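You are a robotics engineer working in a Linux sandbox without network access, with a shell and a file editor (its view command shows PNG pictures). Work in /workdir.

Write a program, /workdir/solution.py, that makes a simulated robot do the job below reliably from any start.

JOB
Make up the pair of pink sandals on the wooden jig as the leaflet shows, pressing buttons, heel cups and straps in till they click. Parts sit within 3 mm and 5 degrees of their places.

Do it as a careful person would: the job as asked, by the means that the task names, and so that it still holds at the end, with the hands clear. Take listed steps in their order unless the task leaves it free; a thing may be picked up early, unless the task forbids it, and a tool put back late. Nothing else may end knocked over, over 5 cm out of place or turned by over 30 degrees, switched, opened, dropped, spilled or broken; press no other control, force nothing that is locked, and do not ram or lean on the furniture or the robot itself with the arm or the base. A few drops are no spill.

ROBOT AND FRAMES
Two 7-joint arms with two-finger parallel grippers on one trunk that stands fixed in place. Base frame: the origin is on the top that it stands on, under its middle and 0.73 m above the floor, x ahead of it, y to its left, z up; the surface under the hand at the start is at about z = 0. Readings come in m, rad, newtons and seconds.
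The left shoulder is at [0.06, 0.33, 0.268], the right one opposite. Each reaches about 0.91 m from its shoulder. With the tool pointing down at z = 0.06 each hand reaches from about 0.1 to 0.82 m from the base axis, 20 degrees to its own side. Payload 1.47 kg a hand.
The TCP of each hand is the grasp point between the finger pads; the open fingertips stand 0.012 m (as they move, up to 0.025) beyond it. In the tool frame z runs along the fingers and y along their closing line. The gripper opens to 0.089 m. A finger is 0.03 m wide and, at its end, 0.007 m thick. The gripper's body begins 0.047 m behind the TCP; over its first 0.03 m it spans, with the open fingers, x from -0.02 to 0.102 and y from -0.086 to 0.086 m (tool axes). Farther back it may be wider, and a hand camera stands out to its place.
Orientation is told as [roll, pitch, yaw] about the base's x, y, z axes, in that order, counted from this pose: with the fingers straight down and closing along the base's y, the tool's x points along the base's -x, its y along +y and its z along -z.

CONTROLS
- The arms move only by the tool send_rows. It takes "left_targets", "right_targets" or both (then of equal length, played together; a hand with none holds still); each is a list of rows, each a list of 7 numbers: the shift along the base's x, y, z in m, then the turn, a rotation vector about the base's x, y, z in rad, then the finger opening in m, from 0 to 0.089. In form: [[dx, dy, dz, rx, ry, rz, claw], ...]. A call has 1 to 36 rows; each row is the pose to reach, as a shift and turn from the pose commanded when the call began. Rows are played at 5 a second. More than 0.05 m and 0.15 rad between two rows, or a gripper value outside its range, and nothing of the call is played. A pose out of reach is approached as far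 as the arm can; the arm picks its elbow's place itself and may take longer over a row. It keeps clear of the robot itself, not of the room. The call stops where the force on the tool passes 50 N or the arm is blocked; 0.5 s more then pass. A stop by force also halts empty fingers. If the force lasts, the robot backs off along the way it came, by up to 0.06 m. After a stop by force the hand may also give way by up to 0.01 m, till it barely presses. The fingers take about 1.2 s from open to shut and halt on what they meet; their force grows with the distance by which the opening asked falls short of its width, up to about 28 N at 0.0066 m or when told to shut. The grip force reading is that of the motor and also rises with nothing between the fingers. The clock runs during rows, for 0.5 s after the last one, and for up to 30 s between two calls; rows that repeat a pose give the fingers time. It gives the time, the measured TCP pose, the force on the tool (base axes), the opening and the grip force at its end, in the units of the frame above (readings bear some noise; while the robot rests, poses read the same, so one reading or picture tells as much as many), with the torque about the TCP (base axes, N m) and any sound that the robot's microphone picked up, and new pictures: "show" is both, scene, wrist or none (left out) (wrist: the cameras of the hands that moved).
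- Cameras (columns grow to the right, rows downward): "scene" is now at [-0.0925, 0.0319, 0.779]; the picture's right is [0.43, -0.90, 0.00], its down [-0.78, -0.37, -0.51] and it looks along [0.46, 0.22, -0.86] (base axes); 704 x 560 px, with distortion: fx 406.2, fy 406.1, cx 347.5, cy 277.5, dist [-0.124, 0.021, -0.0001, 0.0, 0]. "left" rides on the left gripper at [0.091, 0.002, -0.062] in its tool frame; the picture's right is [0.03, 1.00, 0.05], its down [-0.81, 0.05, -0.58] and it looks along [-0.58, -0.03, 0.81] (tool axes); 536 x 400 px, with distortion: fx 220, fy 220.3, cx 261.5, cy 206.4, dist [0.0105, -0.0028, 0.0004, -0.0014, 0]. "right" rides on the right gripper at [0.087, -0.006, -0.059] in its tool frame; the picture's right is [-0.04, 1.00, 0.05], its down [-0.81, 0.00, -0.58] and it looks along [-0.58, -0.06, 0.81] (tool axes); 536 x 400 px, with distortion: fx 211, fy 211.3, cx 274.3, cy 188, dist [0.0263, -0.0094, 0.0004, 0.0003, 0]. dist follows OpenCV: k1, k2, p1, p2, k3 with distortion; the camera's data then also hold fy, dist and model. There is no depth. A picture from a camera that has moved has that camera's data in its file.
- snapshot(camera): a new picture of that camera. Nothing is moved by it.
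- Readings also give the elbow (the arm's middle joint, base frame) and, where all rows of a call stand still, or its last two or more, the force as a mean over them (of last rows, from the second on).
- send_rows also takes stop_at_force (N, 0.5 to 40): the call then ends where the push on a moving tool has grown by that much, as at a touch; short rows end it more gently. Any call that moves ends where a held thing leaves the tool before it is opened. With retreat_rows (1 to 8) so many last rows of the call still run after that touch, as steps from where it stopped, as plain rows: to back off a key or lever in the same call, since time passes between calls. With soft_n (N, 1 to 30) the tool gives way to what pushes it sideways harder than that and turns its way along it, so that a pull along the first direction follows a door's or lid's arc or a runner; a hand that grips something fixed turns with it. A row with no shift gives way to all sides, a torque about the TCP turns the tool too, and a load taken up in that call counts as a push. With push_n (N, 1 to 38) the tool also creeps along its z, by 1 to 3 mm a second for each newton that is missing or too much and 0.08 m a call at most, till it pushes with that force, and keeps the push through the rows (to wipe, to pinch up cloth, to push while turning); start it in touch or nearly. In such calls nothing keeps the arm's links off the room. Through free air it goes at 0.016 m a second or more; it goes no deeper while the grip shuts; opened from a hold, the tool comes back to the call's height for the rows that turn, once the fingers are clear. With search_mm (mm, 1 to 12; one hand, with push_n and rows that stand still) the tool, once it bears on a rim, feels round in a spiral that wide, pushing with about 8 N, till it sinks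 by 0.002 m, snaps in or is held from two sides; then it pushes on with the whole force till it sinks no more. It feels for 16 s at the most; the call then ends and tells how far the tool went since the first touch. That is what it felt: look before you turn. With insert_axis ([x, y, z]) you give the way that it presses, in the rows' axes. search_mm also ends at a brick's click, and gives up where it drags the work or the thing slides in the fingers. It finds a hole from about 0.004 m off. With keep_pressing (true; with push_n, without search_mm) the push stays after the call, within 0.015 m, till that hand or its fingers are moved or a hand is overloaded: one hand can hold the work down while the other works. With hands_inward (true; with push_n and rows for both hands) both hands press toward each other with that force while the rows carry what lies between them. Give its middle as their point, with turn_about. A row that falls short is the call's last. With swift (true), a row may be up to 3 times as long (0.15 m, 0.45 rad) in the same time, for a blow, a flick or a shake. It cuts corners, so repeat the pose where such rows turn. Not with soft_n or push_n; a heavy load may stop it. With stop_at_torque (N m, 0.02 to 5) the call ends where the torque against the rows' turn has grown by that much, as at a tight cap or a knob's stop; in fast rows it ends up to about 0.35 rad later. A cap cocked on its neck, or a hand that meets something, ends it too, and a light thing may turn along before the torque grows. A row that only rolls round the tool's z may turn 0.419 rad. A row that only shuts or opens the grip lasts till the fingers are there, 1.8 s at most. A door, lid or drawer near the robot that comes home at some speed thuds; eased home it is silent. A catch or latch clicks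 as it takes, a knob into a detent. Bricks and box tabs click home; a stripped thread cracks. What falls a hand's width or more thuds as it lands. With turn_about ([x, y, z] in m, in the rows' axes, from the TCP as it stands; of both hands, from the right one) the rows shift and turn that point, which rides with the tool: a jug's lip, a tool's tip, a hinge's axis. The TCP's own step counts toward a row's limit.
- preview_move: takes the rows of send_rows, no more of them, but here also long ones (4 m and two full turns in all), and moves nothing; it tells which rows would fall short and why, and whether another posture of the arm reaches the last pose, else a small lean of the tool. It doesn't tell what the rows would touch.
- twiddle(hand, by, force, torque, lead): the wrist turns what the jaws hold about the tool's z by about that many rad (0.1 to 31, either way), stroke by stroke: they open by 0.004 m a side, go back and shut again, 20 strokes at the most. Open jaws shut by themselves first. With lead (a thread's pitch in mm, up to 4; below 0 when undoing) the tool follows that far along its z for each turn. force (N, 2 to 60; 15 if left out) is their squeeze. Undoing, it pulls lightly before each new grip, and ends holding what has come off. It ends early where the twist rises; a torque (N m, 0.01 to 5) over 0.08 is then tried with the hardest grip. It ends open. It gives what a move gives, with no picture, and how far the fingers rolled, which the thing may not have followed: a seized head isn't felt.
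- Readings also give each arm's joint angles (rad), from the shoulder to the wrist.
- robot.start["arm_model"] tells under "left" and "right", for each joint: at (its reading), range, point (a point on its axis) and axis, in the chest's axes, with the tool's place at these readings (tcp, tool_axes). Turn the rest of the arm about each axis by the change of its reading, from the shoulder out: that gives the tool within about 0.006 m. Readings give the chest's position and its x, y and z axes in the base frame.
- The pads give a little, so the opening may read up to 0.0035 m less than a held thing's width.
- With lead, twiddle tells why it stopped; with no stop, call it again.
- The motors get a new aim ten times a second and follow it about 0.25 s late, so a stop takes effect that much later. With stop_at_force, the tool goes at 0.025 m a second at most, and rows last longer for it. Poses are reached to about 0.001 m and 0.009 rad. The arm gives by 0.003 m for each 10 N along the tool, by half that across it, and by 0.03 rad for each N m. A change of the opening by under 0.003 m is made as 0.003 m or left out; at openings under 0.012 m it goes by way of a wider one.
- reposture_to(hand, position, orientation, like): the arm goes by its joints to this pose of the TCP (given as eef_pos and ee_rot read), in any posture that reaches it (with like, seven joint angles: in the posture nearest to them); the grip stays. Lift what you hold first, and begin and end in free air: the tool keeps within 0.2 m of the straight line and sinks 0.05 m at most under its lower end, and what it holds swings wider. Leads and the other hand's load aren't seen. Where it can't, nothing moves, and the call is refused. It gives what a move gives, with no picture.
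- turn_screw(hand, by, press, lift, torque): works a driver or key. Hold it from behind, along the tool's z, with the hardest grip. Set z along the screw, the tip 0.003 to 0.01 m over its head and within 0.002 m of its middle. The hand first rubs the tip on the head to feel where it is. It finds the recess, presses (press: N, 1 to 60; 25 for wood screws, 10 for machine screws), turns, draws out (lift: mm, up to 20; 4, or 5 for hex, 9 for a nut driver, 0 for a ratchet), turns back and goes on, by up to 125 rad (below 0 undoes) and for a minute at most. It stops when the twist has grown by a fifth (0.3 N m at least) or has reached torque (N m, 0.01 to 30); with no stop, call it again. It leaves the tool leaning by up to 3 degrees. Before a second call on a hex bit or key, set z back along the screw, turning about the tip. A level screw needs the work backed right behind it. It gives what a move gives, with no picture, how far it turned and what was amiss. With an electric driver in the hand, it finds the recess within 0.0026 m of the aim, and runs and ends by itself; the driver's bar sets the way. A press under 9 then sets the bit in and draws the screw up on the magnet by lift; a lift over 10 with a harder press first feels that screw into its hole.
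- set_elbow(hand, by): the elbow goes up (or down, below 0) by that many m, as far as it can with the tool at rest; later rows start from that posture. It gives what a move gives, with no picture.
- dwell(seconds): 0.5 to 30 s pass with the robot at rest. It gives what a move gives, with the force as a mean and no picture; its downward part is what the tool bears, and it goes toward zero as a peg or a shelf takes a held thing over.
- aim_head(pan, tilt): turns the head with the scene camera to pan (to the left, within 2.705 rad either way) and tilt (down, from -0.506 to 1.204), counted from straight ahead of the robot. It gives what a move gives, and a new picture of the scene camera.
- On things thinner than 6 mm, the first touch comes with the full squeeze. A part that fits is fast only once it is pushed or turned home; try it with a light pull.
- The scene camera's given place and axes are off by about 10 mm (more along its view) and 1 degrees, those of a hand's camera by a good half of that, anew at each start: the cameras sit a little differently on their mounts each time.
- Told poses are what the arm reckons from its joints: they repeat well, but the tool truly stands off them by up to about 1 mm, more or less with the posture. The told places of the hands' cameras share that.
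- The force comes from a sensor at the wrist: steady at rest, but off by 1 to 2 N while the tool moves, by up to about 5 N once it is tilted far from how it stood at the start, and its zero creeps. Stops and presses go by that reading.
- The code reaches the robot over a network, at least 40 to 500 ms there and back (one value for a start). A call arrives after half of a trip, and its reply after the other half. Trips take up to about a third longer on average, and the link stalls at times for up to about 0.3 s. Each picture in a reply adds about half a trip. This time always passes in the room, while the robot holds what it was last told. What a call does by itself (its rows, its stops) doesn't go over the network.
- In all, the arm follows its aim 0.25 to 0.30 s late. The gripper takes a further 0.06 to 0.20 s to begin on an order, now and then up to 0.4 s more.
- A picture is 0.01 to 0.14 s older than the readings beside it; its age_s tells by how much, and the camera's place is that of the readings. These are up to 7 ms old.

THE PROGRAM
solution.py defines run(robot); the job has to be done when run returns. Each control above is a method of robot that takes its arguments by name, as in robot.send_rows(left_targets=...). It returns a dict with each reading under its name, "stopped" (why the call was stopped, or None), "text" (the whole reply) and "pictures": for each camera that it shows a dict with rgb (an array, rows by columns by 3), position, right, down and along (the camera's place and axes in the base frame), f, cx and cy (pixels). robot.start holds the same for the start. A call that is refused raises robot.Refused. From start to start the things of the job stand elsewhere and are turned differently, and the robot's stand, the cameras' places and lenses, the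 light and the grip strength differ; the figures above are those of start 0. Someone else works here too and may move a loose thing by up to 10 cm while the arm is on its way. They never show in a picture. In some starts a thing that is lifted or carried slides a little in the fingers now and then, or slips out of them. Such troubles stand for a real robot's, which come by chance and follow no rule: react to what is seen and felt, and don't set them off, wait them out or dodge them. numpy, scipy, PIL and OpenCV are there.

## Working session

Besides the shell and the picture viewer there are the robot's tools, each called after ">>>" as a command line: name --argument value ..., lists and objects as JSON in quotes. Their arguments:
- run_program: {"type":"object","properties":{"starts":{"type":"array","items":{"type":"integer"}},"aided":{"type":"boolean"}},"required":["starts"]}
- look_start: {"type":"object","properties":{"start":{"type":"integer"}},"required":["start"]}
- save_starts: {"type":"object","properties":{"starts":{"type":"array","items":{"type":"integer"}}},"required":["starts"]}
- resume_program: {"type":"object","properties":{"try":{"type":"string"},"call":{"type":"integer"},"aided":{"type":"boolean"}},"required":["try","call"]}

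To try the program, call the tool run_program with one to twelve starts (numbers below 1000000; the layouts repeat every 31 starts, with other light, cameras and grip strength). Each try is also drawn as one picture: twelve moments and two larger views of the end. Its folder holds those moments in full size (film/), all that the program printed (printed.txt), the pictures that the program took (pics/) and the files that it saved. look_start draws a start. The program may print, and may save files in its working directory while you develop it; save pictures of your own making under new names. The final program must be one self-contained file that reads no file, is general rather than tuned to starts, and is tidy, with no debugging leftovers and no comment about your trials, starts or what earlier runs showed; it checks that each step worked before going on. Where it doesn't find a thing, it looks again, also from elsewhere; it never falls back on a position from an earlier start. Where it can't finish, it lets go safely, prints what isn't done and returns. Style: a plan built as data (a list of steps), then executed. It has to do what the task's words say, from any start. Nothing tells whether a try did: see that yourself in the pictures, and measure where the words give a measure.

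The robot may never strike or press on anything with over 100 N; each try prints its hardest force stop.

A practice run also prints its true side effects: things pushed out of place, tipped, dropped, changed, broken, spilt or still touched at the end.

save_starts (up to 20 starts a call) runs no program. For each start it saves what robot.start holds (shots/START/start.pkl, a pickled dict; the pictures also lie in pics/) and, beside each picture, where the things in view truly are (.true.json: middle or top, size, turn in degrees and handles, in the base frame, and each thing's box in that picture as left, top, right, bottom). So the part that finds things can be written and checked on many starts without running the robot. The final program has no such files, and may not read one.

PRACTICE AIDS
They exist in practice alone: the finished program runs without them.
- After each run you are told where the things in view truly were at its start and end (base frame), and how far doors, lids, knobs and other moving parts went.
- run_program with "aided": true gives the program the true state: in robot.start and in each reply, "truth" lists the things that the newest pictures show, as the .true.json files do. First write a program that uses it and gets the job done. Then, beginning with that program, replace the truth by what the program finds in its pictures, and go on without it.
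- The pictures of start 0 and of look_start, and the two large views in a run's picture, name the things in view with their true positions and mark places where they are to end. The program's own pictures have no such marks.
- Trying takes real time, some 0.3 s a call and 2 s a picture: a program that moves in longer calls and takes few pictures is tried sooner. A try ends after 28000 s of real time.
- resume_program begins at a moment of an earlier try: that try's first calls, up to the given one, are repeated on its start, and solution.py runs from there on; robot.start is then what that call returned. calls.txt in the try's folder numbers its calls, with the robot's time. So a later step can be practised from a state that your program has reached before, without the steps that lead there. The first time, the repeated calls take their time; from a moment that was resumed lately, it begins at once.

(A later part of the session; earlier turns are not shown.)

```bash
cd /workdir && wc -l src/* && diff -r src src_078 | head -400
```

```text
    88 src/00_head.py
    75 src/10_mesh.py
   136 src/11_shapes.py
   288 src/20_arm.py
   175 src/25_view.py
   131 src/30_fit.py
   285 src/40_find.py
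   143 src/50_bench.py
   248 src/60_plan.py
   549 src/70_work.py
    55 src/90_run.py
  2173 total
diff -r src/10_mesh.py src_078/10_mesh.py
19c19
<         self.makings, points, faces, stuff = (lofts, marks), [], [], []
---
>         points, faces, stuff = [], [], []
59,64d58
< 
< 
< def joined(pieces):
<     """One shape made of several, each given with its place in mm."""
<     return Shape(*([(material, np.add(points, place)) for shape, place in pieces
<                     for material, points in shape.makings[k]] for k in (0, 1)))
diff -r src/40_find.py src_078/40_find.py
23c23
<         self.seat, self.home = None, False
---
>         self.seat, self.clicked = None, False
diff -r src/70_work.py src_078/70_work.py
417c417
<         part.home = arm.clicks > clicks
---
>         part.clicked = arm.clicks > clicks
426,428c426,427
<     def touching(self, part, spot, opening, closing=Y):
<         """An arm and a pose of its tool, as upright as it can reach, with the fingertips at a spot of the part."""
<         yaws = bearing(closing) + np.array([-0.5, 0.5]) * np.pi
---
>     def touching(self, part, spot, opening):
>         """An arm and a pose of its tool, as upright as it can reach, with the fingertips on a spot of the part."""
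430c429
<                  for pose in twins(part, self.pose_of(part.seat)) for yaw in yaws for lean in range(-12, 13, 4)]
---
>                  for pose in twins(part, self.pose_of(part.seat)) for yaw in (0, np.pi) for lean in range(-12, 13, 4)]
455c454
<         part.home = arm.clicks > clicks or self.silences[seat] > 2
---
>         part.clicked = arm.clicks > clicks or self.silences[seat] > 2
458c457
<         if not part.home:
---
>         if not part.clicked:
461,524d459
< 
<     def arrange(self, parts, pose):
<         """Notes that the outsole, which is the first of the parts, has this pose, with the others on their seats."""
<         for part in parts:
<             part.pose = self.pose_of(part.seat) if part is not parts[0] else pose
< 
<     def locate(self, parts):
<         """Finds in new pictures where the fitted parts of a sandal lie, taken as one thing."""
<         def best(guesses):
<             return max((Fit(views, shape, guess, scale, (.005, .005, .004, .08, .05, .08, 0), screens=screens)
<                         for guess in guesses), key=lambda fit: fit.score)
< 
<         scale, last, nest = self.bench.scale, parts[0].pose, self.pose_of(parts[0].seat)
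<         self.arrange(parts, last)
<         shape = joined([(part.shape, (inv(last) @ part.pose)[:3, 3] / MM / scale) for part in parts])
<         others = [part for part in self.bench.parts if part not in parts and self.bench.on_jig(part)]
<         views, screens = self.look_at(parts[0].middle, 0.22, 3), [part.triangles for part in others]
<         fit = best([last, nest])
<         note("! steady", fit.score, fit.count, gap(fit.pose, nest) * 1000)
<         if fit.score < 0.9:
<             shifts = itertools.product((-15, -5, 5, 15), (-12, 0, 12), (-0.2, 0, 0.2))
<             moved = best([nest @ frame(np.multiply((x, y, 5), MM), rot(Z * yaw)) for x, y, yaw in shifts])
<             note("! moved", moved.score, moved.count, gap(moved.pose, nest) * 1000)
<             fit = moved if moved.score > fit.score + 0.05 else fit
<         note("", dump=(views, shape, screens, nest, scale, others))
<         if fit.score < LIKELY:
<             raise Setback("a sandal can't be made out on the jig")
<         self.arrange(parts, fit.pose)
< 
<     def shift(self, outsole, goal):
<         """Takes a sandal by the waist of its midsole, lifts it over the pins and sets it down in this pose."""
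<         pinch, size = PINCHES["midsole", outsole.side][0], MM * outsole.scale
<         arm, tool = self.touching(outsole, np.r_[pinch.middle[:2], 11] * size, pinch.width * size, pinch.closing)
<         tool, wide = outsole.pose @ inv(self.pose_of(outsole.seat)) @ tool, pinch.width * size + 3 * PLAY
<         self.go(arm, withdrawn(tool, 0.085), wide)
<         arm.move(tool, pace=0.005, stop_at_force=6)
<         note("down", gap(arm.pose, tool) * 1000, arm.force)
<         if norm(gap(arm.pose, tool)[:3]) < 5 * MM:
<             tool = goal @ inv(outsole.pose) @ arm.pose
<             arm.move(claw=pinch.width * size - 8 * MM)
<             over = raised(tool, PIN_HEIGHT * size + 2 * MM)
<             arm.move(at_height(arm.pose, over[2, 3]), over, pace=0.004, stop_at_force=10)
<             note("over", arm.opening * 1000, gap(arm.pose, over) * 1000, arm.force)
<             arm.move(tool, pace=0.002, stop_at_force=7)
<             note("set", gap(arm.pose, tool) * 1000, arm.force)
<             arm.move(claw=wide)
<         arm.move(withdrawn(arm.pose, 0.085), pace=0.012)
< 
<     def straighten(self, seat):
<         """Checks that the seat's sandal still lies between the jig's pins, and sets it back there if it doesn't."""
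<         parts = [part for part in self.bench.parts if part.seat and part.seat.sandal == seat.sandal]
<         parts.sort(key=lambda part: list(LEADS).index(part.kind))
<         for _ in range(3 * (len(parts) > 1)):
<             outsole, nest = parts[0], self.pose_of(parts[0].seat)
<             self.locate(parts)
<             outsole.home = self.misfit(outsole, outsole.seat) < 5 * MM
<             note("! located", self.misfit(outsole, outsole.seat) * 1000, part=outsole, pose=outsole.pose)
<             if outsole.home:
<                 self.arrange(parts, nudged(outsole.pose, gap(nest, outsole.pose) * (0, 0, 1, 1, 1, 0)))
<                 return
<             self.strays |= {part for part in self.bench.parts if not part.seat and self.bench.on_jig(part)}
<             self.shift(outsole, nest)
<             self.arrange(parts, nest)
<             self.seek_strays()
diff -r src/90_run.py src_078/90_run.py
16d15
< PLAN += [Step("straighten", step.seat) for step in PLAN if step.seat.kind == "outsole"]
30c29
<             if step.seat not in parts or (step.action != "place" and not parts[step.seat].home)]
---
>             if step.seat not in parts or (step.action == "press" and not parts[step.seat].clicked)]
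52d50
<             attempt(maker.straighten, steps[0].seat)
```

```bash
cd /workdir && cat src/60_plan.py src/90_run.py; cat dev/full.py dev/rec.py; cat mkres.py
```

```text
# ---------------------------------------------------------------- choosing grips

# Where a part can be pinched, in mm: the middle between the fingers, their closing line, the width between
# them, the half length and height of the patch that they bear on, and how far aside of it they may be set.
# Only the first pinch of a kind holds it well enough to fit it; the others serve to move or turn it.
Pinch = namedtuple("Pinch", "middle closing width patch asides", defaults=[(0,)])


def sole_pinches(kind, side):
    """Across the waist, the ball or the heel, by the faces at either rim, and by a dowel."""
    half = THICKNESS[kind] / 2
    pinches = [Pinch((x, y * side, half), rot(Z * side * yaw * DEG) @ Y, width, (14, half))
               for x, y, yaw, width in ((-23, 2.6, 2.7, 54.8), (36, 0, 0, 70.4), (-45, 1.5, 3, 54.3))]
    pinches += [Pinch((-58, 0.9 * side, half), Y, 54.2, (6, half), (-13, -9, 9, 13))]
    pinches += [Pinch((-6, y * side, half), Z, 2 * half, (9, 14)) for y in (21.5, -15)]
    x, y = DOWELS[1]
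    return pinches + [Pinch((x, y * side, 23), closing, 6.1, (4, 11)) for closing in (X, Y) if kind == "outsole"]


PINCHES = {key: sole_pinches(*key) for key in itertools.product(SOLES, SIDES)}
ASIDES = 0, -6, 6, -12, 12
PINCHES["button", 0] = [Pinch((0, 0, 4), Y, 23, (4, 4), ASIDES)]
PINCHES["heel cup", 0] = [
    Pinch((10, 0, 11), Y, 45.2, (12, 10), ASIDES),
    *(Pinch((13, CUP_RADIUS * side, 12), Y, 4, (11, 10)) for side in SIDES),
    *(Pinch((3.7, 3.5 * side, 10), rot(Z * side * 43.6 * DEG) @ X, 56, (5, 9)) for side in SIDES)]
PINCHES["buckle strap", 0] = [
    Pinch((0, 0, 6), Y, 45.5, (9.5, 5.5), ASIDES),
    *(Pinch((0, 17 * side, 20), X, 19, (4, 12)) for side in SIDES),
    *(Pinch((0, 20.7 * side, 3), Y, 4.4, (9.5, 7), (-6, 6)) for side in SIDES),
    *(Pinch((0, -6 * side, 18.5), rot(X * side * -31 * DEG) @ Z, 60.7, (5, 6)) for side in SIDES)]
PINCHES["flower strap", 0] = [
    Pinch((0, 0, 5), Y, 61.2, (9.5, 4.5), ASIDES),
    *(Pinch((0, 26 * side, 12), X, 19, (4, 8)) for side in SIDES),
    *(Pinch((0, 28.5 * side, 1), Y, 4.4, (9.5, 5), (-9, 9)) for side in SIDES),
    Pinch((0, 0, 26.4), Z, 14.3, (15, 9.5))]
CLEARANCE, HOVER = 1.4 * MM, 0.06
TIPS = 0.8 * X, -0.8 * X, 0.95 * Y, -0.95 * Y  # leans from which a sole that is let go falls flat

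Transfer = namedtuple("Transfer", "arm pose grip width target final cost")
Stroke = namedtuple("Stroke", "arm first last cost")


def twins(part, pose, fineness=1):
    """The poses in which a part looks as it does in this one."""
    count = {"button": 24 * fineness, **dict.fromkeys(STRAPS, 2)}.get(part.kind, 1)
    first = bearing(pose[2]) if part.kind == "button" else 0
    return [pose @ frame(axes=rot(Z * (first + k * 2 * np.pi / count))) for k in range(count)]


@functools.cache
class Grips:
    """Every way to hold a kind of part: the tool's pose in the part's frame, and what speaks against it."""

    def __init__(self, kind, side, scale):
        rows = [(*row, number == 0) for number, pinch in enumerate(PINCHES[kind, side])
                for row in self.variants(SHAPES[kind, side], scale, pinch, 3.5 if number == 0 else 2)]
        self.poses, self.widths, self.costs, self.firm = map(np.array, zip(*rows))
        self.costs += (0.5 + 0.7 * (kind not in SOLES)) * ~self.firm + 0.4 * (self.widths < 0.01) * (kind in SOLES)
        hands = {width: hand_points(width) for width in set(self.widths)}
        self.fingers, self.bodies = (np.array([apply(pose, hands[width][k]) for pose, width, *_ in rows])
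                                     for k in (0, 1))

    @staticmethod
    def variants(shape, scale, pinch, fineness):
        """The pose, width and cost of the pinch at each angle and depth at which the fingers miss the rest."""
        width, middle = pinch.width * scale, np.array(pinch.middle) * scale
        patch = np.array([(x * pinch.patch[0], 0, z * pinch.patch[1])
                          for x in np.linspace(-1, 1, 9) for z in np.linspace(-1, 1, 9)]) * scale
        coming = X if pinch.closing[2] > 0.5 else Z
        for angle, flip in itertools.product(np.arange(-180, 180, 15) * DEG, (0, np.pi)):
            turn = rot(Y * angle) @ rot(Z * flip)
            axes = np.c_[np.cross(coming, pinch.closing), pinch.closing, -coming] @ turn
            x, _, z = (patch @ turn).T
            across, out, along = ((shape.skin / MM * scale - middle) @ axes).T
            depths = np.arange(z.max() - 2, z.min() + 2, -max(1.2, z.max() / fineness))
            for depth, aside in itertools.product(depths, pinch.asides):
                share = np.mean(((15.5 - abs(x - aside)).clip(0, 1)) * (depth + 0.5 - z).clip(0, 1))
                sweep = width / 2 + PLAY / MM + np.interp(depth - along, (0, 18, 30, 41), (9, 11, 18, 29))
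                front = np.where(abs(out) > width / 2 + 1.2, depth + 1, depth - 55)  # of the fingers, or of the palm
                if share > 0.2 and not ((abs(across - aside) < 16.5) & (along < front) & (abs(out) < sweep)).any():
                    pose = frame((middle + axes @ (aside, 0, depth)) * MM, axes) @ frame(-Z * fingertip(width * MM))
                    yield pose, width * MM, 1 + 1.5 * (1 - share) ** 2 + 0.01 * abs(aside)


class Planner:
    """Finds the safest chain of transfers that brings a part from where it lies to its seat."""

    def __init__(self, bench, arms, part, mishaps):
        self.bench, self.arms, self.part, self.mishaps = bench, arms, part, mishaps
        self.relief, self.grips = Relief(bench, part), Grips(part.kind, part.side, part.scale)

    def hardship(self, tools, bodies):
        """For each arm, what speaks against each of these tool poses; bodies are the points of the hand in them."""
        cost = 0.4 * np.arccos(-tools[:, 2, 2].clip(-1, 1)) ** 2
        cost += np.interp(self.relief.sunk(bodies, NEAR), (-0.02, -0.006), (0, 0.3), right=np.inf)
        cost += np.interp(self.relief.sunk(bodies, WIDE), (-0.01, 0.02), (0, 0.5))
        return np.array([np.interp(arm.intrusion(bodies + Z * HOVER / 2), (-0.07, -0.011), (0, 0.8), right=np.inf)
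                         + cost + arm.strain(tools) + self.distrust(arm, tools) for arm in self.arms])

    def distrust(self, arm, tools):
        """A cost for those tool poses that are close to ones in which the arm has failed."""
        failed = np.reshape([tool for hand, tool in self.mishaps if hand is arm], (-1, 1, 4, 4))
        near = norm((tools - failed)[..., :3, 3], axis=2) < 0.04
        alike = near & ((tools * failed)[..., :3, :3].sum((2, 3)) > 2.85)
        return 0.25 * near.sum(0) + 0.6 * alike.sum(0) ** 2

    def costs(self, pose, bare=False):
        """The cost of each arm and grip with the part at this pose, and how much too low the fingers would be."""
        tools = pose @ self.grips.poses
        costs, low = np.full((len(self.arms), len(tools)), np.inf, np.float32), np.zeros(len(tools), np.float32)
        chosen = np.flatnonzero(tools[:, 2, 2] < -np.cos(68 * DEG))
        if bare:
            deep = self.bench.table - pose[2, 3] - (self.grips.fingers[chosen] @ pose[2, :3]).min(1)
            close = deep
        else:
            fingers = apply(pose, self.grips.fingers[chosen])
            deep, close = self.relief.sunk(fingers, SNUG), self.relief.sunk(fingers, NEAR)
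        low[chosen] = (deep + CLEARANCE).clip(0)
        bodies = apply(pose, self.grips.bodies[chosen]) + Z * low[chosen, None, None]
        costs[:, chosen] = self.hardship(tools[chosen], bodies)
        costs[:, chosen] += np.interp(close - low[chosen], (-CLEARANCE, 0.005), (0, 0.4))
        return costs, low

    def taking(self, pose):
        costs, low = self.costs(pose)
        return costs + np.interp(low, (0, 0.1 * MM, 2 * MM), (0, 0.5, 3), right=np.inf)

    def fitting(self, pose):
        lean = np.arccos(-self.grips.poses[:, 2, 2].clip(-1, 1))
        return self.taking(pose) + np.where(self.grips.firm & (lean < 20 * DEG), 5 * lean, np.inf)

    def stages(self):
        """Poses in which the part could rest on the bare top."""
        poses, shape = [], self.part.shape
        spots = self.relief.free_spots(min(shape.radius + 0.005, 0.05), self.arms, 9)
        for spot, up, yaw in itertools.product(spots, RESTS[self.part.kind], np.arange(0, 360, 30) * DEG):
            turn = rot(Z * yaw) @ levelling(up)
            foot = np.r_[turn[:2] @ shape.middle, (shape.solid @ turn[2]).min()] * self.part.scale
            skin = apply(pose := frame(spot - foot, turn), shape.skin * self.part.scale)
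            if self.relief.sunk(skin, NEAR) < MM and self.arms[0].intrusion(skin) < -0.04:
                poses.append(pose)
        return poses

    def awkwardness(self, arm, tool):
        """What the arm's real posture adds to the cost of a tool pose."""
        joints = arm.posture(tool)
        if joints is None or arm.posture(raised(tool, HOVER)) is None:
            return np.inf
        pivots = arm.chain(joints)[1]
        forearm = np.vstack(np.linspace(pivots[5], pivots[3], 7)[:, None] + 0.05 * np.array([X, Y, Z, -X, -Y, -Z]))
        return (np.interp(self.relief.sunk(forearm, WIDE), (-0.06, -0.015), (0, 0.6), right=np.inf)
                + np.interp(norm(forearm[:, :2], axis=1).min(), (0.04, 0.08), (0.6, 0), np.inf)
                + abs(joints[2]) + 0.1 * abs(joints[4]))

    def cheapest(self, poses, taking, putting, starts, seats):
        """The first transfer of the cheapest chain from one of the first poses to one of the last; or None."""
        weighed = np.zeros(taking.shape, bool)
        for _ in range(150):
            values = np.r_[np.full(len(poses) - seats, np.inf), np.zeros(seats)].astype(np.float32)
            for _ in range(4):
                onward = putting + values[:, None, None]
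                totals = taking + (onward.min(0) + self.grips.costs).astype(np.float32)
                values[starts:-seats] = totals[starts:-seats].min((1, 2), initial=np.inf)
            state = totals[:starts].min((1, 2)).argmin()
            cost, ends = totals[state].min(), []
            if np.isinf(cost):
                break
            while state < len(poses) - seats and len(ends) < 8:
                arm, grip = np.unravel_index(totals[state].argmin(), totals.shape[1:])
                ends += [(state, arm, grip), (onward[:, arm, grip].argmin(), arm, grip)]
                state = ends[-1][0]
            added = 0
            for state, arm, grip in [end for end in ends if not weighed[end]]:
                extra = self.awkwardness(self.arms[arm], poses[state] @ self.grips.poses[grip])
                alike = state, arm, (self.grips.poses * self.grips.poses[grip])[:, :3, :3].sum((1, 2)) > 2.99
                taking[alike], putting[alike], weighed[alike] = taking[alike] + extra, putting[alike] + extra, True
                added += extra
            if added < 0.25:
                (state, arm, grip), (target, *_) = ends[:2]
                return Transfer(self.arms[arm], poses[state], self.grips.poses[grip], self.grips.widths[grip],
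                                poses[target], len(ends) == 2, cost + added)
        return None

    def transfer(self, seat):
        """The next transfer on the way to the seat's pose; or None."""
        starts, seats = twins(self.part, self.part.pose), twins(self.part, seat)
        first, last = [self.taking(pose) for pose in starts], [self.fitting(pose) for pose in seats]
        costs = np.array(first + last, np.float32)
        direct = self.cheapest(starts + seats, costs, costs.copy(), len(starts), len(seats))
        if direct and direct.cost < 2.6:
            return direct
        stages = self.stages()
        staged = [self.costs(pose, bare=self.part.kind not in SOLES) for pose in stages]
        first, last = list(costs[:len(starts)]), list(costs[len(starts):])
        taking = first + [cost + np.where(low > 0, np.inf, 0) for cost, low in staged] + last
        putting = first + [cost + np.interp(low, (0, 0.014), (0, 3), right=np.inf) for cost, low in staged] + last
        return self.cheapest(starts + stages + seats, np.array(taking, np.float32), np.array(putting, np.float32),
                             len(starts), len(seats)) or direct or self.righting(stages)

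    def righting(self, stages):
        """A transfer that leans an overturned sole on its edge, from where it falls onto a stage; or None."""
        leaning, solid = [], self.part.shape.solid * self.part.scale
        for turn in map(rot, TIPS):
            edge = solid[(solid @ turn[2]).argmin()]
            leaning += [stage @ frame(edge - turn @ edge, turn) for stage in stages if stage[2, 2] > 0]
        if self.part.kind not in SOLES or not leaning:
            return None
        poses = [self.part.pose] + stages + leaning
        costs = np.array([self.taking(pose) for pose in poses], np.float32)
        transfer = self.cheapest(poses, costs, costs.copy(), 1, len(leaning))
        return transfer and transfer._replace(final=False)

    def strokes(self, way, length):
        """The strokes of the closed fingers that push the part so far this way, from behind or from its hollow."""
        part, whole, (fingers, body), across = self.part, Relief(self.bench), hand_points(-PLAY), np.cross(Z, way)
        angles = np.array(list(itertools.product(range(0, 360, 20), (5, 20, 35, 50), range(0, 360, 30)))) * DEG
        turns = np.array([rot(Z * heading) @ rot(Y * lean) @ rot(Z * roll) @ DOWN for heading, lean, roll in angles])
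        tools = np.array([frame(-np.r_[turn[:2, 2] * 0.02, (fingers @ turn[2]).min()], turn) for turn in turns])
        fingers, body = (points @ turns.swapaxes(1, 2) + tools[:, None, :3, 3] for points in (fingers, body))
        rear = ((part.middle - part.skin) @ way)[abs((part.middle - part.skin) @ across) < 0.025].max()
        backs, low = (0, rear / 3, rear * 2 / 3, rear + 0.015, rear + 0.03), part.skin[:, 2].min() + 2 * CLEARANCE
        for back, aside, height in itertools.product(backs, (0, -0.005, 0.005), (low, part.middle[2])):
            start = np.r_[part.middle[:2], height] - back * way + aside * across
            spots = np.linspace(start, start + (back + length) * way, 3)
            clear = np.flatnonzero(whole.sunk(fingers + start, SNUG) < 0)
            for spot in spots[1:]:
                clear = clear[self.relief.sunk(fingers[clear] + spot, SNUG) < 0]
            costs = np.max([self.hardship(frame(spot) @ tools[clear], body[clear] + spot) for spot in spots], 0)
            costs += np.interp(whole.sunk(fingers[clear] + start, NEAR), (-CLEARANCE, 0.005), (0, 1.5))
            costs += 3 * turns[clear, 2, 2] + 40 * (abs(aside) + height - low)
            for arm, number in np.argwhere(np.isfinite(costs)):
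                first, last = (frame(spot) @ tools[clear[number]] for spot in spots[::2])
                yield Stroke(self.arms[arm], first, last, costs[arm, number])

    def stroke(self):
        """The best stroke that slides the part to where it is easier to take, however it turns; or None."""
        part, strokes = self.part, []
        for heading, length in itertools.product(np.arange(0, 360, 30) * DEG, (0.03, 0.06)):
            way = rot(Z * heading) @ X
            if self.relief.sunk(np.vstack([part.skin + share * length * way for share in (0.5, 1)]), SNUG) < 0.005:
                onward = np.mean([min(self.taking(nudged(part.pose, np.r_[length * way, 0, 0, yaw])).min(), 4)
                                  for yaw in (-0.6, 0, 0.6)])
                strokes += [stroke._replace(cost=stroke.cost + onward) for stroke in self.strokes(way, length)]
        return next((stroke for stroke in sorted(strokes, key=lambda stroke: stroke.cost)[:200]
                     if max(self.awkwardness(stroke.arm, tool) for tool in (stroke.first, stroke.last)) < 0.8), None)


# ---------------------------------------------------------------- the plan

Step = namedtuple("Step", "action seat")

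# The leaflet, picture by picture: the part, the layers that it goes on, and its places on the left sandal.
LEAFLET = [("outsole", ["jig"], [(0, SANDAL_OFFSET)]),
           ("midsole", ["outsole"], [(0, 0)]),
           ("footbed", ["outsole", "midsole"], [(0, 0)]),
           ("button", ["footbed"], DOWELS),
           ("heel cup", ["footbed"], DOWELS[:1]),
           ("buckle strap", ["footbed"], [STRAPS["buckle strap"]["at"]]),
           ("flower strap", ["footbed"], [STRAPS["flower strap"]["at"]])]
PLAN = [Step(action, Seat(kind, sandal, layers[0], (*place, sum(THICKNESS[layer] for layer in layers))))
        for kind, layers, places in LEAFLET for sandal in SIDES for place in places
        for action in (["place"] if kind in SOLES else ["place", "press"])]
PLAN += [Step("straighten", step.seat) for step in PLAN if step.seat.kind == "outsole"]
ATTEMPTS = 15  # for each step
SURVEY_EVERY = 6  # attempts at one step


def describe(step):
    sandal = {LEFT: "left", RIGHT: "right"}[step.seat.sandal]
    return f"{step.action} the {step.seat.kind} of the {sandal} sandal"


def open_steps(bench):
    """The steps of the plan that are still to do."""
    parts = {part.seat: part for part in bench.parts} if bench else {}
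    return [step for step in PLAN
            if step.seat not in parts or (step.action != "place" and not parts[step.seat].home)]


def run(robot):
    maker, attempts = Maker(robot), Counter()

    def attempt(action, *arguments):
        try:
            action(*arguments)
        except (Setback, robot.Refused, ValueError, IndexError, cv2.error) as setback:
            print(f"Setback: {setback}")
            return False
        return True

    while (steps := open_steps(maker.bench)) and attempts[steps[0]] < ATTEMPTS:
        attempts[steps[0]] += 1
        note("=====", describe(steps[0]))
        if maker.bench is None or attempts[steps[0]] % SURVEY_EVERY == 0:
            attempt(maker.survey)
        elif not attempt(getattr(maker, steps[0].action), steps[0].seat):
            for remedy in (maker.put_back, maker.let_go, maker.seek_strays):
                attempt(remedy)
            attempt(maker.straighten, steps[0].seat)
    for arm in maker.arms:
        attempt(maker.park, arm)
    print("Not done: " + "; ".join(map(describe, steps)) if steps else "Both sandals are made up.")
import sys
def note(*a, part=None, pose=None):
    a = [round(float(x), 3) if isinstance(x, (float, np.floating)) else x for x in a]
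    if part is not None and Rec.truth:
        m = apply(pose, part.shape.middle * part.scale); K = [k for k in Rec.truth if part.kind in k['name']]
        if K: k = min(K, key=lambda k: norm(k['centre'] - m)); a += ['vs truth', (m - k['centre']) * 1000, k['tilt']]
    log(*a)
_print, _run = print, run
def print(*a, **k):
    if k: return _print(*a, **k)
    log('PRINT', *a)
    if sys.exc_info()[0] not in (None, Setback): log(traceback.format_exc()[-700:])
    if not str(a[0]).startswith(('Setback', '  ')): _print(str(a[0])[:100])
def run(robot):
    t = time.time()
    try: _run(Rec(robot))
    except Exception: log(traceback.format_exc()); raise
    finally: log('real', time.time() - t, 'cpu', time.process_time())
import pickle, time, traceback
np.set_printoptions(suppress=True, precision=2, linewidth=200)
LOG = open('log.txt', 'w')
def log(*a):
    print(f'[{Rec.n} t{Rec.t:.0f}]', *a, file=LOG, flush=True)
class Rec:
    n = 0; t = 0
    def __init__(s, r):
        s.r = r; s.start = r.start; s.Refused = r.Refused; s.f = open('rec.pkl', 'wb'); pickle.dump(('start', {}, dict(r.start)), s.f); Rec.truth = r.start.get('truth'); Rec.last = r.start
    def __getattr__(s, name):
        def call(**kw):
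            try: r = getattr(s.r, name)(**kw)
            except s.r.Refused as e:
                pickle.dump((name, kw, str(e)), s.f); log('REFUSED', name, str(e)); raise
            Rec.n += 1; Rec.t = r.get('t', Rec.t); pickle.dump((name, kw, dict(r)), s.f); s.f.flush()
            if r.get('pictures'): Rec.truth = r.get('truth')
            if 't' in r:
                Rec.last = r
                extra = [l for l in r['text'].split('\n') if not l.startswith(('t:', 'left_', 'right_', 'chest', 'head', 'stops so', 'left joints', 'right joints'))]
                if extra: log('  >', ' | '.join(extra)[:260])
            elif name == 'preview_move' and 'short' in r['text']: log('  >', r['text'][:200])
            return r
        return call
# mkres.py RUN FROM NSTEPS : dev/state.py restores the Maker as at the first place/press from call FROM on
exec(open('dev/again.py').read())
import base64,lzma
_p=print
def print(*a):
    if not str(a[0]).startswith('Setback'): _p(*a)
RUN=sys.argv[1]
def hook(F):
    Arm.__getstate__=lambda s:{k:v for k,v in s.__dict__.items() if k!='robot'}
    Part.__getstate__=lambda s:{k:v for k,v in s.__dict__.items() if k!='shape'}
    def wrap(f):
        def g(self,seat):
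            if F.n>=int(sys.argv[2]):
                b=self.bench;done=len(PLAN)-len(open_steps(b));del b.places;b.hazards=b.hazards.round(2).astype('f4');b.heights=b.heights.round(3).astype('f4')
                d=base64.b64encode(lzma.compress(pickle.dumps({k:v for k,v in self.__dict__.items() if k!='robot'}))).decode()
                open('dev/state.py','w').write(f'''STATE={d!r}
import base64,lzma,io
PLAN=PLAN[:{done}+{sys.argv[3]}]
class U(pickle.Unpickler):
    def find_class(s,m,n): return globals()[n] if m=='__main__' else super().find_class(m,n)
def _init(s,robot):
    s.__dict__.update(U(io.BytesIO(lzma.decompress(base64.b64decode(STATE)))).load());s.robot=robot;b=s.bench;s.strays=set(s.strays)
    for a in s.arms: a.robot=robot
    for p in b.parts+b.racks+[b.jig]+list(s.strays): p.shape=SHAPES[p.kind,p.side]
    b.places=b.grid.places(np.stack(np.indices(b.grid.size),-1));Rec.n={F.n}
Maker.__init__=_init
''');print('resume at',F.n,len(d),describe(open_steps(b)[0]));raise Done
            return f(self,seat)
        return g
    Maker.place=wrap(Maker.place);Maker.press=wrap(Maker.press)
again(RUN,hook)
```

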